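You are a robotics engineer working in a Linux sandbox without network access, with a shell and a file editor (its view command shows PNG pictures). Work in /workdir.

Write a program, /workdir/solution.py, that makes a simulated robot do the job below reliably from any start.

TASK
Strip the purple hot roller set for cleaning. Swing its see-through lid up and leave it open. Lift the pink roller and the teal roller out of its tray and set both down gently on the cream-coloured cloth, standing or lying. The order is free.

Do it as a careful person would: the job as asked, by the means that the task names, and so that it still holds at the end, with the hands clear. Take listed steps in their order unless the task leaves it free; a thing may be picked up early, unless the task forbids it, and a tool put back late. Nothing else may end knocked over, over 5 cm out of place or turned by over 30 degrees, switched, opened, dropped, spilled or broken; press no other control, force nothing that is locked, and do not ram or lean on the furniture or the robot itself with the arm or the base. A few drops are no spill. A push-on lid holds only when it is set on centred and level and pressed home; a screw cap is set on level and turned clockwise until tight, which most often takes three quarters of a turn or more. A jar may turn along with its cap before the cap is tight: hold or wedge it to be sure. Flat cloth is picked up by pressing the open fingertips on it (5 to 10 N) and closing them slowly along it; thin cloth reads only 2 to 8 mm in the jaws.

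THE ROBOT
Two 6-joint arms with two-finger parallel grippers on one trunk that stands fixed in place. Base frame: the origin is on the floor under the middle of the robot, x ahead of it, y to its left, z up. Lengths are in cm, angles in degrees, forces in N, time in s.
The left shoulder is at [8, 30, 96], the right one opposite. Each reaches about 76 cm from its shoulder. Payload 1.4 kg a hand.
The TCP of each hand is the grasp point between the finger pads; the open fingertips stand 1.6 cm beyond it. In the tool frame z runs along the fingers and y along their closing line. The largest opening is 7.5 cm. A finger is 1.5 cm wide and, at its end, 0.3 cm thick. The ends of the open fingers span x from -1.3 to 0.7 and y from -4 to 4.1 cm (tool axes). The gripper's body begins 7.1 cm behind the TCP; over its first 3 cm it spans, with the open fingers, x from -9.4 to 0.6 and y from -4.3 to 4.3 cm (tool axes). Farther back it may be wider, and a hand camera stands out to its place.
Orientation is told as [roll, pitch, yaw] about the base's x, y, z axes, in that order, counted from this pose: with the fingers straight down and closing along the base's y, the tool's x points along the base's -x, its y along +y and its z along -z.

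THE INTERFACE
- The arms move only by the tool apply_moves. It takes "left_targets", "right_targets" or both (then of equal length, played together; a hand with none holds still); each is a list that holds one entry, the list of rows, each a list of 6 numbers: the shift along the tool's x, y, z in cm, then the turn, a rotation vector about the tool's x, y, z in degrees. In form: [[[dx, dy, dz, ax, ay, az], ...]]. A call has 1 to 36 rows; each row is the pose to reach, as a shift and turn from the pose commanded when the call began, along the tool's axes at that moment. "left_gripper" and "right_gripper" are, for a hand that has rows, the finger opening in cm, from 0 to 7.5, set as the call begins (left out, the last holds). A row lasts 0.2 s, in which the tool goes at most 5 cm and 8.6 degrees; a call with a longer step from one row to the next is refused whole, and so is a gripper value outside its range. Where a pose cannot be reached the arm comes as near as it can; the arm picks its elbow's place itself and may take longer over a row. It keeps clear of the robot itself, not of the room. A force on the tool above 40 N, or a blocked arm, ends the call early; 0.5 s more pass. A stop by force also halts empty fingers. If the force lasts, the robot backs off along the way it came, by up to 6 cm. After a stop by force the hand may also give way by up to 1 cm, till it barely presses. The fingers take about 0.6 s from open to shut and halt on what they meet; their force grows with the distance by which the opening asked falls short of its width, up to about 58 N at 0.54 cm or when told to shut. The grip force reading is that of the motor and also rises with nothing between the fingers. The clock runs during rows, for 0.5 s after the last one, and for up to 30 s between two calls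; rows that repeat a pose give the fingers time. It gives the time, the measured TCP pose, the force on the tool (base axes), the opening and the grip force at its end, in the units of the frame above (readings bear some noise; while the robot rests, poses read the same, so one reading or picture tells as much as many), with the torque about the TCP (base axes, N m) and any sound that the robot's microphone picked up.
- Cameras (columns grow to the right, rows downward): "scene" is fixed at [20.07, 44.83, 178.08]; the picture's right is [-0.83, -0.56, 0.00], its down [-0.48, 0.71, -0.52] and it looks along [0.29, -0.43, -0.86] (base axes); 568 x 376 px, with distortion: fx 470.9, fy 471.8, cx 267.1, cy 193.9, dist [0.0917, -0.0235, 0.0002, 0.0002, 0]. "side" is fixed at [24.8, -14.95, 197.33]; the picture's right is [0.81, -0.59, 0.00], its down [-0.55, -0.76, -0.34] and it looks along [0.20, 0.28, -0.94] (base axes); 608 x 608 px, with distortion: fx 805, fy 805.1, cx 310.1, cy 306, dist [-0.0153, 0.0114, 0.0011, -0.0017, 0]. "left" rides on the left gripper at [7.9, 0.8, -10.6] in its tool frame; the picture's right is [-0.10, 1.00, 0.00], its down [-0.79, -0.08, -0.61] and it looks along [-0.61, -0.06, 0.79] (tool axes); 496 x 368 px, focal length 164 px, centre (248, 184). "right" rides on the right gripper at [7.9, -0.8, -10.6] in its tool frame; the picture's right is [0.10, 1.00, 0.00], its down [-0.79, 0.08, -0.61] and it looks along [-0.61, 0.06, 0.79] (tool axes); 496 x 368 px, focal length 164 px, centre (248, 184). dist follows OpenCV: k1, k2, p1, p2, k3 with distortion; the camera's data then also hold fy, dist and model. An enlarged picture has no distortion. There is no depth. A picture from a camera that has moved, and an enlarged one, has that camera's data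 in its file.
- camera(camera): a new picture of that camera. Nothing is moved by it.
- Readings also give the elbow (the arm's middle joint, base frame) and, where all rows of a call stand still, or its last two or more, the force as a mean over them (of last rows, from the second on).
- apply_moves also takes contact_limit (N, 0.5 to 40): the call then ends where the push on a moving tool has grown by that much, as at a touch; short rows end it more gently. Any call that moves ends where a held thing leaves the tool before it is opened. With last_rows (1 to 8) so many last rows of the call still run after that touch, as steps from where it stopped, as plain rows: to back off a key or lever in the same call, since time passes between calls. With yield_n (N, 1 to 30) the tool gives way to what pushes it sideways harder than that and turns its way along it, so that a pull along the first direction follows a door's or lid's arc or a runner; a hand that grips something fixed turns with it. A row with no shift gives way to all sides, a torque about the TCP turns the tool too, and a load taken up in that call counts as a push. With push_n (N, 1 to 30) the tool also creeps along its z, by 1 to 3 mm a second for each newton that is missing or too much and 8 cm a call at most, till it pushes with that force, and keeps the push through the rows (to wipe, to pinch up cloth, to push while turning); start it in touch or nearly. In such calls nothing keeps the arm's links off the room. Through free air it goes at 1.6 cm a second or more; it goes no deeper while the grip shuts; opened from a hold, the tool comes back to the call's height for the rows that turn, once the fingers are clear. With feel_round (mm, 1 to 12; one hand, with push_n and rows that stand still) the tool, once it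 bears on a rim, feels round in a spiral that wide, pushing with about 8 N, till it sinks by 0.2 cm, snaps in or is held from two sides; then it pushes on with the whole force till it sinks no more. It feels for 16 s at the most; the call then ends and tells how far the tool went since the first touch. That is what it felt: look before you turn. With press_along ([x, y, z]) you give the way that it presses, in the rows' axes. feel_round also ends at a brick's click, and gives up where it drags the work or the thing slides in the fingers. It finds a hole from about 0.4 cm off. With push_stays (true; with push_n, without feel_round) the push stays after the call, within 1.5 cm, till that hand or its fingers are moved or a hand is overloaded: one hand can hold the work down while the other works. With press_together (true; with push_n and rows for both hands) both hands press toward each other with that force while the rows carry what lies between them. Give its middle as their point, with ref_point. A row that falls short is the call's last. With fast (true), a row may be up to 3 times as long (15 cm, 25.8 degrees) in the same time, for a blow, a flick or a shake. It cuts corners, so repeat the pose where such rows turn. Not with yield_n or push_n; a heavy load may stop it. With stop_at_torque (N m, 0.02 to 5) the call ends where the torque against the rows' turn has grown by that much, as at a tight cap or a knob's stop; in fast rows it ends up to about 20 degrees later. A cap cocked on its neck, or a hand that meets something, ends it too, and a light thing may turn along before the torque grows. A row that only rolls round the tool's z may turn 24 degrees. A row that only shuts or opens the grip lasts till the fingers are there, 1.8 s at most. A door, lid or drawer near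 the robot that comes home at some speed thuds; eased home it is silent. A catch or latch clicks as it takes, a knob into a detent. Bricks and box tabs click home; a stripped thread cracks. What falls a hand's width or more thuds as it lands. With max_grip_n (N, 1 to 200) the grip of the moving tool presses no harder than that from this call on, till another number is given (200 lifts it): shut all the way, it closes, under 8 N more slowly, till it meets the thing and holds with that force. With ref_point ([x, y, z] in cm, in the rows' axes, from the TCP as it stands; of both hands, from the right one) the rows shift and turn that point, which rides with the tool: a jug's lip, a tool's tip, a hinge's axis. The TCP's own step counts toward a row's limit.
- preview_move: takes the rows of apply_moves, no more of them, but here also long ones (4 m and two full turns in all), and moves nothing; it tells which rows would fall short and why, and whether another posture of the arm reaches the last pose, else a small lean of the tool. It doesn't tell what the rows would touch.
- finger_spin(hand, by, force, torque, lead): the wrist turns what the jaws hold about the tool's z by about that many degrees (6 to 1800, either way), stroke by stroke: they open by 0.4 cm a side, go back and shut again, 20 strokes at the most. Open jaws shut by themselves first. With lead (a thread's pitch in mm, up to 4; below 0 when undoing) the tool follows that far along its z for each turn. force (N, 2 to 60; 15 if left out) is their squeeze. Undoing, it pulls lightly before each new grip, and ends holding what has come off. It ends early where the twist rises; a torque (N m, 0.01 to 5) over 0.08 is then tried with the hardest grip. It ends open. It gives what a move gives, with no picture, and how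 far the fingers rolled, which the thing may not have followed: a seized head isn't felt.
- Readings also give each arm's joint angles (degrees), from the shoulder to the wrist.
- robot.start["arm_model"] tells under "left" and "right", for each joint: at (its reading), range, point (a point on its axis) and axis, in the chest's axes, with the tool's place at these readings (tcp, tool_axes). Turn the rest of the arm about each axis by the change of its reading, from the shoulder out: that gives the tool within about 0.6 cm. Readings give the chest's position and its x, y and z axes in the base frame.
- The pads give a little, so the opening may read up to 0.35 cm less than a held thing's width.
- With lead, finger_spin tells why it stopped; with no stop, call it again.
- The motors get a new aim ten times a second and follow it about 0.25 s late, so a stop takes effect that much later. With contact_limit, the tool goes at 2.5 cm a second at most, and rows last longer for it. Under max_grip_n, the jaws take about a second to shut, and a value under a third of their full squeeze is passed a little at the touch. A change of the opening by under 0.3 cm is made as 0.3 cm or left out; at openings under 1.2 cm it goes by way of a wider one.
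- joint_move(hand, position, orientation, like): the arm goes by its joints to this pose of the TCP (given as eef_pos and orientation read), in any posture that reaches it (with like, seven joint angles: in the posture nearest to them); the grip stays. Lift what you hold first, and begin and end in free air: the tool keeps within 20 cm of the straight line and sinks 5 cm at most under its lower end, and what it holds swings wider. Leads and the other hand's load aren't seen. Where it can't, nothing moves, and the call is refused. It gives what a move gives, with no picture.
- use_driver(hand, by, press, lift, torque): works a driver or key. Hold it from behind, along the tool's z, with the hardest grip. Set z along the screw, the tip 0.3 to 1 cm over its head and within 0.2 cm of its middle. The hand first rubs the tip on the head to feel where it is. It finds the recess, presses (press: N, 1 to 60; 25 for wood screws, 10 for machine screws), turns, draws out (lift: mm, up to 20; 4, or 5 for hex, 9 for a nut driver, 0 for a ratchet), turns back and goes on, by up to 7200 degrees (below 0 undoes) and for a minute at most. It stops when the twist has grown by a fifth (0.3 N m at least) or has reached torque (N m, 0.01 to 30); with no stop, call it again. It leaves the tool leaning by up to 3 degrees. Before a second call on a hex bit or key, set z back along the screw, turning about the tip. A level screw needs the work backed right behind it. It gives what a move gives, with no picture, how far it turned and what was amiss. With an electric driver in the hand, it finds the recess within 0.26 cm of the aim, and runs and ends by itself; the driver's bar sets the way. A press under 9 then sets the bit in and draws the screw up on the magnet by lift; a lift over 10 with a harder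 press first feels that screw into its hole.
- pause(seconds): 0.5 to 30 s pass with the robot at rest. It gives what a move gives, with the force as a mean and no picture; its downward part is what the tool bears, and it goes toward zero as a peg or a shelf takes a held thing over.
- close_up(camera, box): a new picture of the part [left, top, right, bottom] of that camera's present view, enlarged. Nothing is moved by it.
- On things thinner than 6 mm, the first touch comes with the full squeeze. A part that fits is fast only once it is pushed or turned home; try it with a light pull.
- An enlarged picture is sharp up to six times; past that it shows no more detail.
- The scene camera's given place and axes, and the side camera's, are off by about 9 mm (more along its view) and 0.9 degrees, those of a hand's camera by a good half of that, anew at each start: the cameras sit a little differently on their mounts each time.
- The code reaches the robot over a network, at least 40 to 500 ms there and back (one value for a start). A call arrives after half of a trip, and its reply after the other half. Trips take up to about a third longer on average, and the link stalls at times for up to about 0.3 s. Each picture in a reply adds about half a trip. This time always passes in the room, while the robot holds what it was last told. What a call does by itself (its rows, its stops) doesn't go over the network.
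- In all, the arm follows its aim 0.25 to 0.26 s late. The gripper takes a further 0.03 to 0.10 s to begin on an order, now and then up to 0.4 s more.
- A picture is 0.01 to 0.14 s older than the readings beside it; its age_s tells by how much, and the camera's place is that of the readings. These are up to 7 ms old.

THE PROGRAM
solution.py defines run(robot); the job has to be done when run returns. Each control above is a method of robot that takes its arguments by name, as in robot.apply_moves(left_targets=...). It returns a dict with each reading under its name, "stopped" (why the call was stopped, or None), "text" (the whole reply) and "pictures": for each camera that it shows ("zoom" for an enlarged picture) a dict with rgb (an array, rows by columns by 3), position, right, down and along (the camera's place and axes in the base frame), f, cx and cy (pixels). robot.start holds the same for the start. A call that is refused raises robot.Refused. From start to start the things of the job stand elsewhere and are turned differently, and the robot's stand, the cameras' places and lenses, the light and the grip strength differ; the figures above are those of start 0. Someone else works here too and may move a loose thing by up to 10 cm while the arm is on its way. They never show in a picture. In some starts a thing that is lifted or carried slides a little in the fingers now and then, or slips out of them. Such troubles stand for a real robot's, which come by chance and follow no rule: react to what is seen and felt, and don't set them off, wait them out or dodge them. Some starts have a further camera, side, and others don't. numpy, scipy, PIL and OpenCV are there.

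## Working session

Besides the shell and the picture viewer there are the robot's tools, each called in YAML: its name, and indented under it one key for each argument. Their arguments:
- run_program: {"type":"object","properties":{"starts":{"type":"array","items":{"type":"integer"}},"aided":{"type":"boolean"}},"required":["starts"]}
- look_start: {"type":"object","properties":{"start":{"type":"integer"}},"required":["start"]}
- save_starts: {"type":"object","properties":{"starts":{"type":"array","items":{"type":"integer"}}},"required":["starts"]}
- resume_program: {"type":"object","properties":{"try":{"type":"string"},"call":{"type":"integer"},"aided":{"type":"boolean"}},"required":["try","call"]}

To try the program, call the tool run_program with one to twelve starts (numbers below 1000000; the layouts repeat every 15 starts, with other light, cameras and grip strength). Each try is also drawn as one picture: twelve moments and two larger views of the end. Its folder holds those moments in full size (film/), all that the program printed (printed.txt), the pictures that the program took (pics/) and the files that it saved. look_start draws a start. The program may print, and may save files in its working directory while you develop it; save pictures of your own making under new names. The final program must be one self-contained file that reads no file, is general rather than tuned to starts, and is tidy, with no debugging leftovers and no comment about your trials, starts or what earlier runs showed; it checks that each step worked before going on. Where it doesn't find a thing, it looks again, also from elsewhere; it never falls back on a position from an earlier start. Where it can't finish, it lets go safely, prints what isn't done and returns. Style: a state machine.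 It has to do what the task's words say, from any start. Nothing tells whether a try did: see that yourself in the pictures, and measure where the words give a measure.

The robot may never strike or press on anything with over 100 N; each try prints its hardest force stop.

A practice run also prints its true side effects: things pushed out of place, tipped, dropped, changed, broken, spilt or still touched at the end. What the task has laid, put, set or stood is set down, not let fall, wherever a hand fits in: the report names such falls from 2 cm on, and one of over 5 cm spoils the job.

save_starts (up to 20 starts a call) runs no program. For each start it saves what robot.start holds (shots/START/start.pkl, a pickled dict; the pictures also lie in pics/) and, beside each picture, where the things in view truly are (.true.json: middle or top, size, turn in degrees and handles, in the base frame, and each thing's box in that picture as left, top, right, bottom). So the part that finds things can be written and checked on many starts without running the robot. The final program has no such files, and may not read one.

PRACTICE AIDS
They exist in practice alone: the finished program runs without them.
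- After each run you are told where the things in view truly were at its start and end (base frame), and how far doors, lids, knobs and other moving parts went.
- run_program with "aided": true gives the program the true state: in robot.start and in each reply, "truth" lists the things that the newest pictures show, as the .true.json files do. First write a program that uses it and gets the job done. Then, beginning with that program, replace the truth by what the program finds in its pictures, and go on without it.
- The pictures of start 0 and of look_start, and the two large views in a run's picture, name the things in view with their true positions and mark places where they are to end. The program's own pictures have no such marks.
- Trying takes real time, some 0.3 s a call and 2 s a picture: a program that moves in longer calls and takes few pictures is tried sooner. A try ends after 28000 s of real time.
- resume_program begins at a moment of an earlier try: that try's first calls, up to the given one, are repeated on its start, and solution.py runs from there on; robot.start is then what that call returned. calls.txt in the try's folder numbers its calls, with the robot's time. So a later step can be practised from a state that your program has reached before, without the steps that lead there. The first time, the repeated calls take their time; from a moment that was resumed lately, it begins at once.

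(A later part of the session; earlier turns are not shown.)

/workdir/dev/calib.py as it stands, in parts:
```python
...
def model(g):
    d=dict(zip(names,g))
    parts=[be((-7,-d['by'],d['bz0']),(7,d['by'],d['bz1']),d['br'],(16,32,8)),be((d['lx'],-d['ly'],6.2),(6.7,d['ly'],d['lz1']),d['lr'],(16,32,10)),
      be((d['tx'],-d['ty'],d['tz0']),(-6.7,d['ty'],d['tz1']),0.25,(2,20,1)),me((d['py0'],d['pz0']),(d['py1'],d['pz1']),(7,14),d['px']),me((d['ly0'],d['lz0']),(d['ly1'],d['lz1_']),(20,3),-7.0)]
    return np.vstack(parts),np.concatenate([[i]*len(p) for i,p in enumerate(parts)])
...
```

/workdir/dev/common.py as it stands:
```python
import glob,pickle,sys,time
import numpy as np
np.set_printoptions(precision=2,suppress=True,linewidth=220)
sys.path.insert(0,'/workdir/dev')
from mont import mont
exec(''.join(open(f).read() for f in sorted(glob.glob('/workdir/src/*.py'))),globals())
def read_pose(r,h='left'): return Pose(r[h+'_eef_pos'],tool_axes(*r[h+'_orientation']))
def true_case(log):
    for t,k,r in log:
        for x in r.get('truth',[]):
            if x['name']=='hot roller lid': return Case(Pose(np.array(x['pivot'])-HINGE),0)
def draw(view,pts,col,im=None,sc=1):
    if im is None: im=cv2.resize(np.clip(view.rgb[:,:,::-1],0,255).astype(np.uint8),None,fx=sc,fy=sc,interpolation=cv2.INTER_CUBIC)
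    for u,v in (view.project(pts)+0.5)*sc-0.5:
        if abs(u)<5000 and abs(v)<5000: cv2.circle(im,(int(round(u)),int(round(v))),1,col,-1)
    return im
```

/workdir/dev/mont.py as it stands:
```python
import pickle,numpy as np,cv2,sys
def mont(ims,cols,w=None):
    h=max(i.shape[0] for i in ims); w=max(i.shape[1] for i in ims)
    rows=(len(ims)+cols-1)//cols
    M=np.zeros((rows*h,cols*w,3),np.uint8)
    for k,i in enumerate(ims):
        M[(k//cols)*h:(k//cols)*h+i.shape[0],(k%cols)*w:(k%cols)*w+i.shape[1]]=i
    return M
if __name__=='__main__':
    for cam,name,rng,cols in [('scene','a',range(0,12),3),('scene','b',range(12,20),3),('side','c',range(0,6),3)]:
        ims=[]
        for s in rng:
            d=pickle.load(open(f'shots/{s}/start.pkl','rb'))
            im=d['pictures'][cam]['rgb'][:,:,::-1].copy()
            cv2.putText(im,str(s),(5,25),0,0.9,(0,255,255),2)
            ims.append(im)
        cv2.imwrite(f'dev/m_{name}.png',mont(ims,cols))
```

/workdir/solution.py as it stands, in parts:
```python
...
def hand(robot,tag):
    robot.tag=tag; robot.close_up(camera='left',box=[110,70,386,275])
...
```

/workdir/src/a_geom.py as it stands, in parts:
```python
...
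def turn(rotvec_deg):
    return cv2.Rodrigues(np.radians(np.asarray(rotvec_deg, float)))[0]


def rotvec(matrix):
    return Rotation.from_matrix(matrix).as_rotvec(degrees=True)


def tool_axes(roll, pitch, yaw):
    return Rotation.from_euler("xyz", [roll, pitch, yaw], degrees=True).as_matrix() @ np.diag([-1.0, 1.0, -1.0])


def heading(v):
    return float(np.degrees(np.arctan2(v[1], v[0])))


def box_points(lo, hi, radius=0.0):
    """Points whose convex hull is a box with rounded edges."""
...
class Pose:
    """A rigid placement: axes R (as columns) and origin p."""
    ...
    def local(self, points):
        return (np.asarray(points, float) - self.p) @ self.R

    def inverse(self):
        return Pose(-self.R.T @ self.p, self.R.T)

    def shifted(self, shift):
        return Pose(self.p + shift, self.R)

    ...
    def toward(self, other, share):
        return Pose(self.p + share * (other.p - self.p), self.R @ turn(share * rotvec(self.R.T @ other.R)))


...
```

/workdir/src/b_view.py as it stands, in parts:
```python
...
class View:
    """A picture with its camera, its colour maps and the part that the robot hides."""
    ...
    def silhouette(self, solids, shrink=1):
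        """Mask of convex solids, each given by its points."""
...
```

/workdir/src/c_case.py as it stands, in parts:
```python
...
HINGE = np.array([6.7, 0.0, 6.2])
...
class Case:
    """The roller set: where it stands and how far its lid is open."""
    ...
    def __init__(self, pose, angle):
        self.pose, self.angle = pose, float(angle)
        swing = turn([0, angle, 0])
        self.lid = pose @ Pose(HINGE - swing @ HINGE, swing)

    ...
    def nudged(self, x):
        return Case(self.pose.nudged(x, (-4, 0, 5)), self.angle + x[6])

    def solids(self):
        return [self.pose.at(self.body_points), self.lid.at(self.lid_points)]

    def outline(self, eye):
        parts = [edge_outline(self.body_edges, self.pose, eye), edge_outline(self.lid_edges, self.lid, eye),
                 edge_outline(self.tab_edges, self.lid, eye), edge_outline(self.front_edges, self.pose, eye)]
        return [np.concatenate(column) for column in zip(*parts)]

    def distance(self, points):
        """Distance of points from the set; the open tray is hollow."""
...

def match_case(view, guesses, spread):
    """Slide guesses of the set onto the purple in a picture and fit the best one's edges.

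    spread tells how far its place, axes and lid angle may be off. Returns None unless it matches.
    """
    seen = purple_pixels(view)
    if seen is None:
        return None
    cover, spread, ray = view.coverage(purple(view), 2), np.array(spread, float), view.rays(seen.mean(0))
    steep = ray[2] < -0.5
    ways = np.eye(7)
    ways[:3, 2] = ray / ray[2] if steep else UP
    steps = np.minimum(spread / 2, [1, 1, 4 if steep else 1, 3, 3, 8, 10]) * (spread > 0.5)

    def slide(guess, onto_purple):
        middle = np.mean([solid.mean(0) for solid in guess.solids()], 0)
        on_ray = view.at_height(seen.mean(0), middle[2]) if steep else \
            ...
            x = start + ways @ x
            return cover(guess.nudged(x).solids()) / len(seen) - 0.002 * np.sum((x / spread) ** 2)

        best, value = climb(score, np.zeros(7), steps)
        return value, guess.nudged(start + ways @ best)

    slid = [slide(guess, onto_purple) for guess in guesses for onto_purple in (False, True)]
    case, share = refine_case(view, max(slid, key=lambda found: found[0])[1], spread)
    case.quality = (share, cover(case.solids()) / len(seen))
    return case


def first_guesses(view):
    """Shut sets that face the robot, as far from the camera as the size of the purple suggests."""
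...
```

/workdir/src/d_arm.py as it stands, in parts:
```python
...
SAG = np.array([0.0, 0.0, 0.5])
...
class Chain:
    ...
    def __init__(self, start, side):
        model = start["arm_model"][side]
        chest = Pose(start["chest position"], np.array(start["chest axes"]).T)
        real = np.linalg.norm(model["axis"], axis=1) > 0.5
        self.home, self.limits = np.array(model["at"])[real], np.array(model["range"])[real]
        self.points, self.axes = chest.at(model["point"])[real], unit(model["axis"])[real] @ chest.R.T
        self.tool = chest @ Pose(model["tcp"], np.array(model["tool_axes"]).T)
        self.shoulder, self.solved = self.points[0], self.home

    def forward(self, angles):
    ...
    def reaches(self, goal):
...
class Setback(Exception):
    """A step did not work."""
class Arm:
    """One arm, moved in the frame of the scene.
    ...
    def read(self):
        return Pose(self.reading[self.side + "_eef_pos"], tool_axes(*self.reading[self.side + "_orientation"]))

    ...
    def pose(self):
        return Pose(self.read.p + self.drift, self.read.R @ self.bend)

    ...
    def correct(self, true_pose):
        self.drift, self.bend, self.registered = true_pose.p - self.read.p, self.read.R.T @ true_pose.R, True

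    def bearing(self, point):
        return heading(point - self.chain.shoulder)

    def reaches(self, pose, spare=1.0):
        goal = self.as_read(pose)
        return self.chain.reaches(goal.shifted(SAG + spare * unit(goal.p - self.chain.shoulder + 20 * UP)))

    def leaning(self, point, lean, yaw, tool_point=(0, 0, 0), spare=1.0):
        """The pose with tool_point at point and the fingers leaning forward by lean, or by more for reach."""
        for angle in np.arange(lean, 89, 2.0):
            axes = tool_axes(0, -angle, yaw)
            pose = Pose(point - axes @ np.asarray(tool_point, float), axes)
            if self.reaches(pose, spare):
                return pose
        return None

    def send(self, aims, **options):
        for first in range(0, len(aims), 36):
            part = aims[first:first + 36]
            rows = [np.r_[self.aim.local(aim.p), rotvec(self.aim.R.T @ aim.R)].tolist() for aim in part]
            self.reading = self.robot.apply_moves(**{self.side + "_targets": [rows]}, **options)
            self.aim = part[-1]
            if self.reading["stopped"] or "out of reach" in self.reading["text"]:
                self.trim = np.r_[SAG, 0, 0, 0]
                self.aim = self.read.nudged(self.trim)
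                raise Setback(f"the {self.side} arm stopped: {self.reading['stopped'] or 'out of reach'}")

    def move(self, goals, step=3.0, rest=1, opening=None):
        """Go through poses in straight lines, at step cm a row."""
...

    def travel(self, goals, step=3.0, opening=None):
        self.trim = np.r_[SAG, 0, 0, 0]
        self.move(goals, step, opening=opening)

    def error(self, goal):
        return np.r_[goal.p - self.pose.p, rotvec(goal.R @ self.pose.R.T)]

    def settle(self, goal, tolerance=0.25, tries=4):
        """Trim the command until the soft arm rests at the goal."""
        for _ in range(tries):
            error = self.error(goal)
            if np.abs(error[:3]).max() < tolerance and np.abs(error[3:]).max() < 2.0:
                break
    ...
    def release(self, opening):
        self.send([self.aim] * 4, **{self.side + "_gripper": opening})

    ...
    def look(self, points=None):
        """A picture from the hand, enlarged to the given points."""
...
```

```bash
cd /workdir; python3 - <<'EOF'
s=open('src/c_case.py').read()
s=s.replace("""    case.quality = (share, cover(case.solids()) / len(seen))
    return case
""","""    case.quality = share
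    note('fit', view, case, share, cover(case.solids()) / len(seen))  #DEV
    return case if share > least and cover(case.solids()) > 0.3 * len(seen) else None
""").replace("def match_case(view, guesses, spread):","def match_case(view, guesses, spread, least=0.5):").replace("""    if seen is None:
        return None
    cover,""","""    if seen is None or not guesses:
        return None
    cover,""").replace("Returns None unless it matches.","Returns None unless the least\n    share of its edges is met.")
s=s.replace("""        self.pose, self.angle = pose, float(angle)
""","""        self.pose, self.angle, self.quality = pose, float(angle), 0.0
""")
open('src/c_case.py','w').write(s)
s=open('src/d_arm.py').read()
s=s.replace('''    def send(self''','''    def solids(self):
        """Convex pieces that cover the arm and its hand."""
        angles = np.array(self.reading[self.side + "_joint angles"])[self.chain.real]
        joints = np.vstack([self.chain.forward(angles)[1], self.read.at([(-4.4, 0, -8), (8.9, 0, -12.2)])])
        ball = box_points((-5, -5, -5), (5, 5, 5), 5.0)
        return ([np.vstack([a + ball, b + ball]) for a, b in zip(joints, joints[1:])]
                + [self.read.at(box_points((-10, -7, -9), (2, 7, 3)))])

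    def send(self''')
s=s.replace("        real = np.linalg.norm(model[\"axis\"], axis=1) > 0.5\n","        self.real = real = np.linalg.norm(model[\"axis\"], axis=1) > 0.5\n")
s=s.replace("""            self.aim = part[-1]
""","""            self.aim = part[-1]
            note('move', self, len(part), options)  #DEV
""")
open('src/d_arm.py','w').write(s)
EOF
cat > src/g_job.py <<'EOF'
# ---------------------------------------------------------------- the job

PINCH = np.array([-7.7, 0.0, 6.9])
PINCH_IN_TOOL = np.array([-0.1, 0.0, 1.0])
LID_AIM, LID_OPEN = 89.0, 80.0


class Job:
    def __init__(self, robot):
        self.robot = robot
        self.arms = [Arm(robot, side) for side in ("left", "right")]
        self.case = None

    def fixed_views(self):
        views = []
        for name in ("scene", "side"):
            if name in self.robot.start["pictures"]:
                view = View(self.robot.camera(camera=name)["pictures"][name])
                view.hidden = view.silhouette([solid for arm in self.arms for solid in arm.solids()]) > 0
                views.append(view)
        return views

    def rest(self, arm):
        """Bring an arm up and to its own side, where it hides nothing."""
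        height = arm.chain.shoulder[2] + 12.5
        goal = Pose((24, 46 * arm.sign, height), tool_axes(0, -10, 20 * arm.sign))
        if np.linalg.norm(arm.pose.p - goal.p) > 3:
            arm.travel([arm.pose.shifted(UP * max(0, height - arm.pose.p[2])), goal])

    def register(self, arm):
        """Look at the set from the hand, and learn from it where the hand truly is."""
        view = arm.look(np.vstack(self.case.solids()))
        spread = [1.2] * 3 + [2] * 3 if arm.registered else [4] * 3 + [4] * 3
        seen = match_case(view, [self.case], spread + [0.3 if self.case.angle < 5 else 5])
        if seen is None:
            raise Setback("the hand does not see the set where it was")
        arm.correct(self.case.pose @ seen.pose.inverse() @ arm.pose)
        self.case = Case(self.case.pose, seen.angle)
        view.pose = arm.pose @ arm.mount
        note('register', arm, self.case)  #DEV
        return view

    def survey(self):
        for arm in self.arms:
            self.rest(arm)
        found = [match_case(view, first_guesses(view), [20, 20, 30, 0.5, 0.5, 30, 0.3], 0.65)
                 for view in self.fixed_views()]
        best = max(filter(None, found), key=lambda case: case.quality)
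        self.case = Case(Pose(best.pose.p, turn(best.yaw * UP)), 0)

    def pinch_pose(self, arm, angle, lean, spare=1.0):
        point = Case(self.case.pose, angle).lid.at(PINCH)
        return arm.leaning(point, lean, self.case.yaw, PINCH_IN_TOOL, spare)

    def open_lid(self):
        arm = self.arms[0]
        back = -self.case.pose.R[:, 0]
        pinch = self.pinch_pose(arm, 0, 58)
        arm.travel([pinch.shifted(13 * back + 5 * UP)], opening=7.0)
        self.register(arm)
        arm.travel([pinch.shifted(6 * back + 1 * UP)], 2.0)
        self.register(arm)
        near = pinch.shifted(2.3 * back)
        arm.move([near], 1.0)
        arm.settle(near, 0.3)
        self.register(arm)
        arm.settle(near)
        arm.move([pinch], 0.6)
        arm.settle(pinch)
        self.register(arm)
        arm.settle(pinch)
        note('pinch', arm, pinch)  #DEV
        arm.grip(14)
        note('gripped', arm, pinch)  #DEV
        if not 4.5 < arm.opening < 5.3:
            raise Setback("the tab is not between the fingers")
        start = self.lid_angle_at(arm)
        arc = [self.pinch_pose(arm, angle, 58) for angle in np.linspace(0, LID_AIM, 16)]
        for first, last, step in ((1, 6, 1.5), (6, 11, 1.5), (11, 14, 1.0), (14, 16, 0.7)):
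            arm.trim[:3] += 0.5 * (SAG * (1 - first / 10) - arm.trim[:3])
            arm.move(arc[first:last], step, rest=0)
            note('arc', arm, self.lid_angle_at(arm), self.case.pose.local(arm.pose.at(PINCH_IN_TOOL)) - HINGE)  #DEV
        self.case = Case(self.case.pose, self.lid_angle_at(arm))
        arm.release(7.0)
        arm.move([arm.pose.shifted(6 * back + 0.5 * UP)], 1.5)
        note('released', arm)  #DEV

    def lid_angle_at(self, arm):
        grip, shut = self.case.pose.local(arm.pose.at(PINCH_IN_TOOL)) - HINGE, PINCH - HINGE
        return heading((-grip[0], grip[2])) - heading((-shut[0], shut[2]))


def run(robot):
    job = Job(robot)
    job.survey()
    job.open_lid()
    arm = job.arms[0]
    for x, y, z, lean, yaw in ((-14, 0, 16, 50, -10), (-13, 3, 12, 55, -15), (-10, -3, 12, 58, -15)):
        arm.travel([arm.leaning(job.case.pose.at((x, y, z)), lean, yaw)])
        try:
            job.register(arm)
        except Setback as e:
            print(e)
    arm.travel([arm.leaning(job.case.pose.at((-18, 3, 14)), 50, -15)])
    job.rest(arm)
    job.fixed_views()
    arm = job.arms[1]
    arm.travel([arm.leaning(job.case.pose.at((-16, -25, 18)), 30, 20)])
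    arm.look()
    arm.travel([arm.leaning(job.case.pose.at((-14, -6, 12)), 55, 25)])
    try:
        job.register(arm)
    except Setback as e:
        print(e)
    arm.travel([arm.leaning(job.case.pose.at((-12, -25, 8)), 55, 10)])
    arm.look()
EOF
cat > dev/tail.py <<'EOF'


# ---- development wrapper
import pickle, traceback
np.set_printoptions(precision=2, suppress=True, linewidth=220)
LOG, NOTES = [], []
class Rec:
    def __init__(s, robot):
        s.r = robot; s.start = robot.start; s.Refused = robot.Refused; LOG.append(('start', {}, robot.start))
    def __getattr__(s, n):
        f = getattr(s.r, n)
        def g(**k):
            r = f(**k); LOG.append((n, k, r)); return r
        return g
def rpy_of(R): return Rotation.from_matrix(R @ np.diag([-1., 1, -1])).as_euler('xyz', degrees=True)
def show(a):
    if isinstance(a, Arm):
        return '%s p%s o%s lag%s w%.2f F%s' % (a.side[0], a.pose.p, np.round(rpy_of(a.pose.R)), a.read.p - a.aim.p, a.opening, np.round(a.reading[a.side + '_wrist_force']))
    if isinstance(a, Case): return 'case%s yaw%.1f lid%.1f' % (a.pose.p, a.yaw, a.angle)
    if isinstance(a, Pose): return 'pose%s o%s' % (a.p, np.round(rpy_of(a.R)))
    if isinstance(a, View): return 'view'
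    if isinstance(a, float): return '%.2f' % a
    return str(a)
def note(tag, *args):
    line = '%d %s %s' % (len(LOG) - 1, tag, ' '.join(show(a) for a in args))
    if tag == 'register': line += ' drift%s bend%s' % (args[0].drift, np.round(rotvec(args[0].bend), 1))
    NOTES.append(line)
    if tag == 'fit': FITS.append((len(LOG) - 1, args[0].pose.p, args[0].pose.R, args[1].pose.p, args[1].pose.R, args[1].angle, args[2]))
    if tag.startswith('!'): print(line)
FITS = []
real_run = run
def run(robot):
    try: real_run(Rec(robot))
    except Exception: print(traceback.format_exc()[-900:])
    finally:
        pickle.dump(LOG, open('log.pkl', 'wb')); pickle.dump(FITS, open('fits.pkl', 'wb')); open('notes.txt', 'w').write('\n'.join(NOTES) + '\n')
EOF
cat > dev/build.py <<'EOF'
import glob,sys
s=''.join(open(f).read() for f in sorted(glob.glob('/workdir/src/*.py')))
if 'final' in sys.argv: s=''.join(l for l in s.splitlines(True) if '#DEV' not in l)
else: s+=open('/workdir/dev/tail.py').read()
compile(s,'solution.py','exec'); open('/workdir/solution.py','w').write(s)
EOF
echo "def note(*a): pass" >> dev/common.py
python3 dev/build.py
```

```text
(no output)
```

run_program:
  starts: [1,4]
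  aided: true

```text
start 1: the program ran to its end; ended at 1 s after 1 calls; force stops 0; side effects: none; picture: runs/007_start1/film.png
truly, at the start (base frame, cm): hot roller lid middle [57.9, 11.0, 100.7], turned to -0.0 degrees (shut 0.0, open 95.0); hair roller middle [57.7, 12.8, 99.1], turned -73.0 degrees; cotton handkerchief middle [48.7, -17.7, 90.1], its own corners [[62.9, -31.5, 90.1], [62.7, -5.5, 90.2], [36.2, -5.0, 90.1], [36.4, -31.0, 90.5]], 100% lying open; hair roller middle [59.1, 6.8, 99.1], turned -112.0 degrees; blue washcloth middle [51.8, 40.1, 90.3], its own corners [[66.2, 30.2, 90.3], [62.1, 53.7, 90.3], [38.2, 49.8, 90.3], [42.4, 26.2, 90.4]], 100% lying open; hot roller set power switch middle [50.1, 4.5, 92.8], turned to -24.0 degrees (shut -24.0, open 24.0); hot roller set middle [58.0, 11.0, 94.2], turned -90.0 degrees; spin dryer power switch middle [60.1, 54.5, 110.6], turned to -24.0 degrees (shut -24.0, open 24.0); counter scale tare button middle [72.4, 26.5, 91.9], slid to -0.0 (shut 0.0, open 0.2)
truly, at the end (base frame, cm): hot roller lid middle [57.9, 11.0, 100.7], turned to -0.0 degrees (shut 0.0, open 95.0); hair roller middle [57.7, 12.8, 99.1], turned -73.0 degrees; cotton handkerchief middle [48.7, -17.7, 90.1], its own corners [[62.9, -31.5, 90.1], [62.7, -5.5, 90.2], [36.2, -5.0, 90.1], [36.4, -31.0, 90.5]], 100% lying open; hair roller middle [59.1, 6.8, 99.1], turned -112.0 degrees; blue washcloth middle [51.8, 40.1, 90.3], its own corners [[66.2, 30.2, 90.3], [62.1, 53.7, 90.3], [38.2, 49.8, 90.3], [42.4, 26.2, 90.4]], 100% lying open; hot roller set power switch middle [50.1, 4.5, 92.8], turned to -24.0 degrees (shut -24.0, open 24.0); hot roller set middle [58.0, 11.0, 94.2], turned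 -90.0 degrees; spin dryer power switch middle [60.1, 54.5, 110.6], turned to -24.0 degrees (shut -24.0, open 24.0); counter scale tare button middle [72.4, 26.5, 91.9], slid to -0.0 (shut 0.0, open 0.2)
truly, parts that move: hot roller lid turns from 0 (shut) to 95 (open) degrees: -0 at the start, -0 to -0 on the way, -0 at the end; hot roller set power switch turns from -24 (shut) to 24 (open) degrees: -24 at the start, -24 to -24 on the way, -24 at the end; spin dryer power switch turns from -24 (shut) to 24 (open) degrees: -24 at the start, -24 to -24 on the way, -24 at the end; counter scale tare button slides from 0 (shut) to 2 (open) mm: -0 at the start, -0 to -0 on the way, -0 at the end
717, in run
    job.survey()
    ~~~~~~~~~~^^
  File "solution.py", line 667, in survey
    self.rest(arm)
    ~~~~~~~~~^^^^^
  File "solution.py", line 650, in rest
    arm.travel([arm.pose.shifted(UP * max(0, height - arm.pose.p[2])), goal])
    ~~~~~~~~~~^^^^^^^^^^^^^^^^^^^^^^^^^^^^^^^^^^^^^^^^^^^^^^^^^^^^^^^^^^^^^^^
  File "solution.py", line 579, in travel
    self.move(goals, step, opening=opening)
    ~~~~~~~~~^^^^^^^^^^^^^^^^^^^^^^^^^^^^^^
  File "solution.py", line 575, in move
    self.send(aims[1:] + aims[-1:] * rest, **({} if opening is None else {self.side + "_gripper": opening}))
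    ~~~~~~~~~^^^^^^^^^^^^^^^^^^^^^^^^^^^^^^^^^^^^^^^^^^^^^^^^^^^^^^^^^^^^^^^^^^^^^^^^^^^^^^^^^^^^^^^^^^^^^^^
  File "solution.py", line 565, in send
    raise Setback(f"the {self.side} arm stopped: {self.reading['stopped'] or 'out of reach'}")
<run_path>.Setback: the left arm stopped: out of reach

start 4: the program ran to its end; ended at 2 s after 1 calls; force stops 0; side effects: none; picture: runs/007_start4/film.png
truly, at the start (base frame, cm): hot roller lid middle [62.9, 6.0, 100.7], turned to -0.0 degrees (shut 0.0, open 95.0); hair roller middle [63.6, 13.0, 99.1], turned -1.0 degrees; cotton handkerchief middle [53.7, -22.7, 90.1], its own corners [[67.9, -36.5, 90.1], [67.7, -10.5, 90.2], [41.2, -10.0, 90.1], [41.4, -36.0, 90.5]], 100% lying open; hair roller middle [62.5, -1.2, 99.1], turned 92.0 degrees; blue washcloth middle [56.8, 35.1, 90.3], its own corners [[71.2, 25.2, 90.3], [67.1, 48.7, 90.3], [43.2, 44.8, 90.3], [47.4, 21.2, 90.4]], 100% lying open; folding counter side top drawer middle [58.6, -15.8, 74.2], slid to 0.0 (shut 0.0, open 36.0); hot roller set power switch middle [55.1, -0.5, 92.8], turned to -24.0 degrees (shut -24.0, open 24.0); hot roller set middle [63.0, 6.0, 94.2], turned -90.0 degrees; folding counter cupboard right door middle [41.8, 30.9, 47.5], turned to 0.0 degrees (shut 0.0, open 105.0)
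truly, at the end (base frame, cm): hot roller lid middle [62.9, 6.0, 100.7], turned to -0.0 degrees (shut 0.0, open 95.0); hair roller middle [63.6, 13.0, 99.1], turned -1.0 degrees; cotton handkerchief middle [53.7, -22.7, 90.1], its own corners [[67.9, -36.5, 90.1], [67.7, -10.5, 90.2], [41.2, -10.0, 90.1], [41.4, -36.0, 90.5]], 100% lying open; hair roller middle [62.5, -1.2, 99.1], turned 92.0 degrees; blue washcloth middle [56.8, 35.1, 90.3], its own corners [[71.2, 25.2, 90.3], [67.1, 48.7, 90.3], [43.2, 44.8, 90.3], [47.4, 21.2, 90.4]], 100% lying open; folding counter side top drawer middle [58.6, -15.8, 74.2], slid to 0.0 (shut 0.0, open 36.0); hot roller set power switch middle [55.1, -0.5, 92.8], turned to -24.0 degrees (shut -24.0, open 24.0); hot roller set middle [63.0, 6.0, 94.2], turned -90.0 degrees
truly, parts that move: hot roller lid turns from 0 (shut) to 95 (open) degrees: -0 at the start, -0 to -0 on the way, -0 at the end; folding counter side top drawer slides from 0 (shut) to 360 (open) mm: 0 at the start, 0 to 0 on the way, 0 at the end; hot roller set power switch turns from -24 (shut) to 24 (open) degrees: -24 at the start, -24 to -24 on the way, -24 at the end; folding counter cupboard right door turns from 0 (shut) to 105 (open) degrees: 0 at the start, 0 to 0 on the way, 0 at the end
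717, in run
    job.survey()
    ~~~~~~~~~~^^
  File "solution.py", line 667, in survey
    self.rest(arm)
    ~~~~~~~~~^^^^^
  File "solution.py", line 650, in rest
    arm.travel([arm.pose.shifted(UP * max(0, height - arm.pose.p[2])), goal])
    ~~~~~~~~~~^^^^^^^^^^^^^^^^^^^^^^^^^^^^^^^^^^^^^^^^^^^^^^^^^^^^^^^^^^^^^^^
  File "solution.py", line 579, in travel
    self.move(goals, step, opening=opening)
    ~~~~~~~~~^^^^^^^^^^^^^^^^^^^^^^^^^^^^^^
  File "solution.py", line 575, in move
    self.send(aims[1:] + aims[-1:] * rest, **({} if opening is None else {self.side + "_gripper": opening}))
    ~~~~~~~~~^^^^^^^^^^^^^^^^^^^^^^^^^^^^^^^^^^^^^^^^^^^^^^^^^^^^^^^^^^^^^^^^^^^^^^^^^^^^^^^^^^^^^^^^^^^^^^^
  File "solution.py", line 565, in send
    raise Setback(f"the {self.side} arm stopped: {self.reading['stopped'] or 'out of reach'}")
<run_path>.Setback: the left arm stopped: out of reach
```

```bash
cd /workdir; python3 - <<'EOF'
s=open('src/d_arm.py').read()
old=s[s.index('    def leaning('):s.index('    def solids(self):')]
new='''    def eased(self, pose, tool_point=(0, 0, 0), spare=1.0):
        """The pose, leant forward about tool_point as far as the arm needs to reach it; None if it cannot."""
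        while pose.R[2, 2] < 0:
            if self.reaches(pose, spare):
                return pose
            pose = pose.nudged(np.r_[0, 0, 0, -2 * pose.R[:, 1]], tool_point)
        return None

    def leaning(self, point, lean, yaw, tool_point=(0, 0, 0), spare=1.0):
        axes = tool_axes(0, -lean, yaw)
        return self.eased(Pose(point - axes @ np.asarray(tool_point, float), axes), tool_point, spare)

'''
s=s.replace(old,new)
old=s[s.index('    def travel('):s.index('    def error(')]
new='''    def travel(self, goals, step=3.0, opening=None):
        """A longer move, on which the hand leans as its reach demands."""
        if any(goal is None for goal in goals):
            raise Setback(f"a place lies beyond the {self.side} arm's reach")
        path = []
        for last, goal in zip([self.pose] + goals, goals):
            shares = np.linspace(0, 1, int(np.linalg.norm(goal.p - last.p) / step) + 2)[1:]
            path += [self.eased(pose, spare=0.3) or pose for pose in (last.toward(goal, share) for share in shares)]
        self.trim = np.r_[SAG, 0, 0, 0]
        self.move(path, 1.3 * step, opening=opening)

'''
s=s.replace(old,new)
open('src/d_arm.py','w').write(s)
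s=open('src/g_job.py').read()
s=s.replace("""        height = arm.chain.shoulder[2] + 12.5
        goal = Pose((24, 46 * arm.sign, height), tool_axes(0, -10, 20 * arm.sign))
        if np.linalg.norm(arm.pose.p - goal.p) > 3:
            arm.travel([arm.pose.shifted(UP * max(0, height - arm.pose.p[2])), goal])""","""        place = arm.chain.shoulder + (20, 16 * arm.sign, 12)
        if np.linalg.norm(arm.pose.p - place) > 4:
            arm.travel([arm.pose.shifted(UP * max(0, place[2] - 2 - arm.pose.p[2])),
                        arm.leaning(place, 20, arm.bearing(place))])""")
open('src/g_job.py','w').write(s)
EOF
python3 dev/build.py
cat > dev/t9.py <<'EOF'
from common import *
class Fake:
    def __init__(s,st): s.start=st
    def apply_moves(s,**k):
        rows=np.array([v for n,v in k.items() if 'targets' in n][0][0]); d=np.diff(np.vstack([np.zeros(6),rows]),axis=0)
        print(len(rows),np.linalg.norm(d[:,:3],axis=1).max(),np.linalg.norm(d[:,3:],axis=1).max()); return dict(s.start,stopped=None,text='')
for s in (1,3,4,7):
    j=Job(Fake(pickle.load(open(f'shots/{s}/start.pkl','rb'))))
    for a in j.arms: j.rest(a); print(a.aim.p,a.aim.R[:,2])
EOF
python3 dev/t9.py
```

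```text
12 2.789196419520625 6.618626220119238
[ 26.01  46.   104.43] [ 0.27  0.21 -0.94]
[ 23.68 -46.25 103.46] [-0.   -0.01 -1.  ]
17 3.1140000000000043 6.70051869006524
[ 25.99  46.01 104.4 ] [ 0.27  0.21 -0.94]
18 3.1839999999999975 3.5817579736525857
[ 25.99 -45.99 104.4 ] [ 0.27 -0.21 -0.94]
17 3.0300000000000007 6.615683768646838
[ 26.01  46.01 104.43] [ 0.27  0.21 -0.94]
18 3.182000000000003 3.601709459702885
[ 26.01 -45.99 104.43] [ 0.27 -0.21 -0.94]
[ 23.61  46.3  103.47] [-0.    0.01 -1.  ]
16 3.191999999999992 5.999999999999998
[ 26.01 -45.99 104.43] [ 0.27 -0.21 -0.94]
```

run_program:
  starts: [1]
  aided: true

```text
start 1: the program ran to its end; ended at 65 s after 38 calls; force stops 0; side effects: none; picture: runs/008_start1/film.png
truly, at the start (base frame, cm): hot roller lid middle [57.9, 11.0, 100.7], turned to -0.0 degrees (shut 0.0, open 95.0); hair roller middle [57.7, 12.8, 99.1], turned -73.0 degrees; cotton handkerchief middle [48.7, -17.7, 90.1], its own corners [[62.9, -31.5, 90.1], [62.7, -5.5, 90.2], [36.2, -5.0, 90.1], [36.4, -31.0, 90.5]], 100% lying open; hair roller middle [59.1, 6.8, 99.1], turned -112.0 degrees; blue washcloth middle [51.8, 40.1, 90.3], its own corners [[66.2, 30.2, 90.3], [62.1, 53.7, 90.3], [38.2, 49.8, 90.3], [42.4, 26.2, 90.4]], 100% lying open; hot roller set power switch middle [50.1, 4.5, 92.8], turned to -24.0 degrees (shut -24.0, open 24.0); hot roller set middle [58.0, 11.0, 94.2], turned -90.0 degrees; spin dryer power switch middle [60.1, 54.5, 110.6], turned to -24.0 degrees (shut -24.0, open 24.0); counter scale tare button middle [72.4, 26.5, 91.9], slid to -0.0 (shut 0.0, open 0.2)
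truly, at the end (base frame, cm): hot roller lid middle [69.2, 11.0, 103.0], turned to 90.0 degrees (shut 0.0, open 95.0); hair roller middle [57.7, 12.8, 99.1], turned -73.0 degrees; cotton handkerchief middle [48.7, -17.7, 90.1], its own corners [[62.9, -31.5, 90.1], [62.7, -5.5, 90.2], [36.2, -5.0, 90.1], [36.4, -31.0, 90.5]], 100% lying open; hair roller middle [59.1, 6.8, 99.1], turned -112.0 degrees; hot roller set power switch middle [50.1, 4.5, 92.8], turned to -24.0 degrees (shut -24.0, open 24.0); folding counter side top drawer middle [53.6, -10.8, 74.2], slid to 0.0 (shut 0.0, open 36.0); hot roller set middle [58.0, 11.0, 94.2], turned -90.0 degrees; blue washcloth middle [51.8, 40.1, 90.3], its own corners [[66.2, 30.2, 90.3], [62.1, 53.7, 90.3], [38.2, 49.8, 90.3], [42.4, 26.2, 90.4]], 100% lying open; steam iron heat dial middle [75.0, -21.5, 97.9], turned to 0.0 degrees (shut 0.0, open 270.0); steam iron middle [75.0, -20.0, 97.6], turned -90.0 degrees; hot roller set cord middle [77.8, 0.6, 90.7]; spin dryer power switch middle [60.1, 54.5, 110.6], turned to -24.0 degrees (shut -24.0, open 24.0); catch cup middle [45.0, 77.0, 94.3], turned 90.0 degrees; hot roller set plug middle [82.0, 5.6, 91.4], turned 109.0 degrees; folding counter side second drawer middle [53.6, -10.8, 55.1], slid to 0.0 (shut 0.0, open 36.0); steam iron cord middle [86.0, -31.7, 93.7]
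truly, parts that move: hot roller lid turns from 0 (shut) to 95 (open) degrees: -0 at the start, -0 to 90 on the way, 90 at the end; hot roller set power switch turns from -24 (shut) to 24 (open) degrees: -24 at the start, -24 to -24 on the way, -24 at the end; spin dryer power switch turns from -24 (shut) to 24 (open) degrees: -24 at the start, -24 to -24 on the way, -24 at the end; counter scale tare button slides from 0 (shut) to 2 (open) mm: -0 at the start, -0 to -0 on the way, -0 at the end; folding counter side top drawer slides from 0 (shut) to 360 (open) mm: 0 at the start, 0 to 0 on the way, 0 at the end; steam iron heat dial turns from 0 (shut) to 270 (open) degrees: 0 at the start, 0 to 0 on the way, 0 at the end; folding counter side second drawer slides from 0 (shut) to 360 (open) mm: 0 at the start, 0 to 0 on the way, 0 at the end
```

```bash
cd /workdir; cat runs/008_start1/notes.txt | cut -c1-190
```

```text
1 move l p[ 26.07  46.05 104.35] o[  1. -19.  38.] lag[ 0.06  0.05 -0.08] w7.50 F[ 2. -0.  2.] 12 {}
3 fit view case[58.93 11.16 91.79] yaw0.9 lid0.1 0.97 0.89
3 fit view case[57.54 10.32 92.1 ] yaw0.3 lid0.2 0.76 0.84
4 move l p[ 37.14  11.16 104.29] o[  1. -57.   1.] lag[-0.2   0.33 -0.34] w7.00 F[-2.  3. -2.] 14 {'left_gripper': 7.0}
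5 fit view case[58.62 10.95 90.85] yaw0.9 lid0.1 0.95 0.90
5 register l p[ 37.54  11.35 105.37] o[  1. -57.   0.] lag[-0.2   0.33 -0.34] w7.00 F[-2.  3. -2.] case[58.93 11.16 91.79] yaw0.9 lid0.1 drift[0.4  0.19 1.08] bend[-0.   0.4  0.1]
6 move l p[ 44.27  10.9  101.04] o[ -1. -58.   1.] lag[-0.06 -0.04  0.41] w7.00 F[-1.  1.  3.] 6 {}
7 fit view case[58.85 11.32 91.67] yaw1.3 lid0.0 0.93 0.88
7 register l p[ 44.34  10.88 101.14] o[ -1. -58.   1.] lag[-0.06 -0.04  0.41] w7.00 F[-1.  1.  3.] case[58.93 11.16 91.79] yaw0.9 lid0.0 drift[0.47 0.17 1.18] bend[0.4 0.3 0.2]
8 move l p[47.67 11.04 99.54] o[  0. -58.   1.] lag[-0.37  0.05 -0.1 ] w7.00 F[-3.  1. -1.] 5 {}
9 move l p[48.2  10.93 99.57] o[ -0. -59.   1.] lag[-0.17 -0.02  0.3 ] w7.00 F[-2.  0.  1.] 2 {}
10 move l p[48.25 10.98 99.43] o[ -0. -58.   1.] lag[ 0.03 -0.03  0.55] w7.00 F[-0. -1.  1.] 2 {}
11 fit view case[58.88 11.18 91.73] yaw0.8 lid0.0 0.86 0.92
11 register l p[48.25 10.93 99.42] o[ -0. -59.   1.] lag[ 0.03 -0.03  0.55] w7.00 F[-0. -1.  1.] case[58.93 11.16 91.79] yaw0.9 lid0.0 drift[0.47 0.12 1.17] bend[ 0.3 -0.1  0.2]
12 move l p[48.09 10.94 99.17] o[ -0. -58.   1.] lag[ 0.07 -0.12  0.55] w7.00 F[-1.  0.  0.] 2 {}
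13 move l p[50.13 10.98 98.77] o[ -0. -58.   1.] lag[-0.19 -0.11  0.15] w7.00 F[-4.  1. -1.] 5 {}
14 move l p[50.27 11.05 98.97] o[  0. -58.   1.] lag[-0.23 -0.08  0.03] w7.00 F[-4.  3. -1.] 2 {}
15 fit view case[58.9  11.13 91.72] yaw0.9 lid0.1 0.82 0.87
15 register l p[50.28 11.09 99.01] o[  0. -58.   1.] lag[-0.23 -0.08  0.03] w7.00 F[-4.  3. -1.] case[58.93 11.16 91.79] yaw0.9 lid0.1 drift[0.48 0.16 1.21] bend[ 0.4 -0.3  0.1]
15 pinch l p[50.28 11.09 99.01] o[  0. -58.   1.] lag[-0.23 -0.08  0.03] w7.00 F[-4.  3. -1.] pose[50.33 11.03 99.13] o[ -0. -58.   1.]
16 move l p[50.28 11.05 98.94] o[ -0. -57.   1.] lag[-0.23 -0.12 -0.04] w4.99 F[-1. -2.  1.] 10 {'left_gripper': 0.0, 'max_grip_n': 14}
16 gripped l p[50.28 11.05 98.94] o[ -0. -57.   1.] lag[-0.23 -0.12 -0.04] w4.99 F[-1. -2.  1.] pose[50.33 11.03 99.13] o[ -0. -58.   1.]
17 move l p[ 52.06  11.08 105.14] o[  0. -56.   0.] lag[-0.59 -0.04 -1.16] w4.99 F[-4.  2. -5.] 6 {}
17 arc l p[ 52.06  11.08 105.14] o[  0. -56.   0.] lag[-0.59 -0.04 -1.16] w4.99 F[-4.  2. -5.] 24.93 [-12.69   0.03   6.67]
18 move l p[ 56.4   11.14 109.92] o[  2. -53.  -2.] lag[-1.63 -0.03 -1.42] w5.00 F[-13.   5.  -6.] 5 {}
18 arc l p[ 56.4   11.14 109.92] o[  2. -53.  -2.] lag[-1.63 -0.03 -1.42] w5.00 F[-13.   5.  -6.] 50.95 [-8.37  0.02 11.41]
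19 move l p[ 61.15  11.15 112.37] o[  1. -59.  -1.] lag[-1.05 -0.07 -0.25] w5.00 F[-0. -0.  3.] 6 {}
19 arc l p[ 61.15  11.15 112.37] o[  1. -59.  -1.] lag[-1.05 -0.07 -0.25] w5.00 F[-0. -0.  3.] 72.84 [-3.58 -0.05 13.95]
20 move l p[ 64.57  11.15 112.73] o[  0. -65.   0.] lag[-0.57 -0.11  0.09] w4.99 F[ 6. -4.  1.] 6 {}
20 arc l p[ 64.57  11.15 112.73] o[  0. -65.   0.] lag[-0.57 -0.11  0.09] w4.99 F[ 6. -4.  1.] 86.74 [-0.12 -0.1  14.4 ]
21 move l p[ 64.72  11.22 112.84] o[  0. -65.   1.] lag[-0.42 -0.04  0.2 ] w6.98 F[-4.  2. -2.] 4 {'left_gripper': 7.0}
22 move l p[ 58.85  11.3  112.59] o[  2. -63.  -1.] lag[ 0.12  0.16 -0.68] w6.98 F[-3.  2. -3.] 6 {}
22 released l p[ 58.85  11.3  112.59] o[  2. -63.  -1.] lag[ 0.12  0.16 -0.68] w6.98 F[-3.  2. -3.]
23 move l p[ 45.26  10.91 108.17] o[  0. -50. -10.] lag[ 0.32 -0.04 -0.12] w6.98 F[ 6. -2.  2.] 6 {}
24 fit view case[59.31 10.91 92.  ] yaw0.7 lid84.8 0.74 0.57
24 register l p[ 45.43  11.16 108.42] o[ -0. -48.  -9.] lag[ 0.32 -0.04 -0.12] w6.98 F[ 6. -2.  2.] case[58.93 11.16 91.79] yaw0.9 lid84.8 drift[0.65 0.41 1.46] bend[ 0.6  1.6 -0.3]
25 move l p[ 45.89  13.79 104.15] o[  0. -54. -15.] lag[ 0.   -0.17 -0.13] w6.98 F[ 3. -2.  2.] 3 {}
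26 fit view case[58.88 11.53 91.78] yaw1.7 lid84.1 0.75 0.60
26 register l p[ 45.79  13.69 103.93] o[ -0. -55. -16.] lag[ 0.   -0.17 -0.13] w6.98 F[ 3. -2.  2.] case[58.93 11.16 91.79] yaw0.9 lid84.1 drift[0.55 0.31 1.24] bend[ 1.3  0.6 -0. ]
27 move l p[ 48.64   8.27 104.11] o[  0. -57. -15.] lag[-0.34  0.26 -0.17] w6.98 F[-2.  3. -1.] 4 {}
28 fit view case[58.92 10.77 91.73] yaw0.1 lid84.1 0.75 0.63
28 register l p[ 48.66   8.43 104.12] o[  1. -57. -16.] lag[-0.34  0.26 -0.17] w6.98 F[-2.  3. -1.] case[58.93 11.16 91.79] yaw0.9 lid84.1 drift[0.57 0.47 1.25] bend[ 0.4  0.6 -0. ]
29 move l p[ 41.12  13.65 106.47] o[  0. -51. -15.] lag[ 0.22 -0.24  0.19] w6.98 F[ 3. -3.  2.] 5 {}
30 move l p[ 26.08  45.98 104.27] o[  0. -20.  39.] lag[ 0.07 -0.02 -0.16] w6.98 F[-2. -2. -3.] 14 {}
33 move r p[ 43.08 -14.3  110.36] o[  0. -30.  20.] lag[-0.23 -0.22  0.07] w7.50 F[-2. -1. -2.] 15 {}
35 move r p[ 45.04   4.76 104.78] o[  0. -55.  25.] lag[ 0.01 -0.19  0.49] w7.50 F[ 0. -1.  2.] 8 {}
36 fit view case[58.75 11.06 89.9 ] yaw-1.0 lid87.0 0.77 0.50
36 register r p[ 45.51   4.41 106.73] o[  0. -55.  27.] lag[ 0.01 -0.19  0.49] w7.50 F[ 0. -1.  2.] case[58.93 11.16 91.79] yaw0.9 lid87.0 drift[ 0.47 -0.35  1.95] bend[-1.6  0.2 -1. ]
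37 move r p[ 47.28 -13.97 100.03] o[  0. -54.  10.] lag[-0.03  0.05 -0.25] w7.50 F[3. 2. 1.] 8 {}
```

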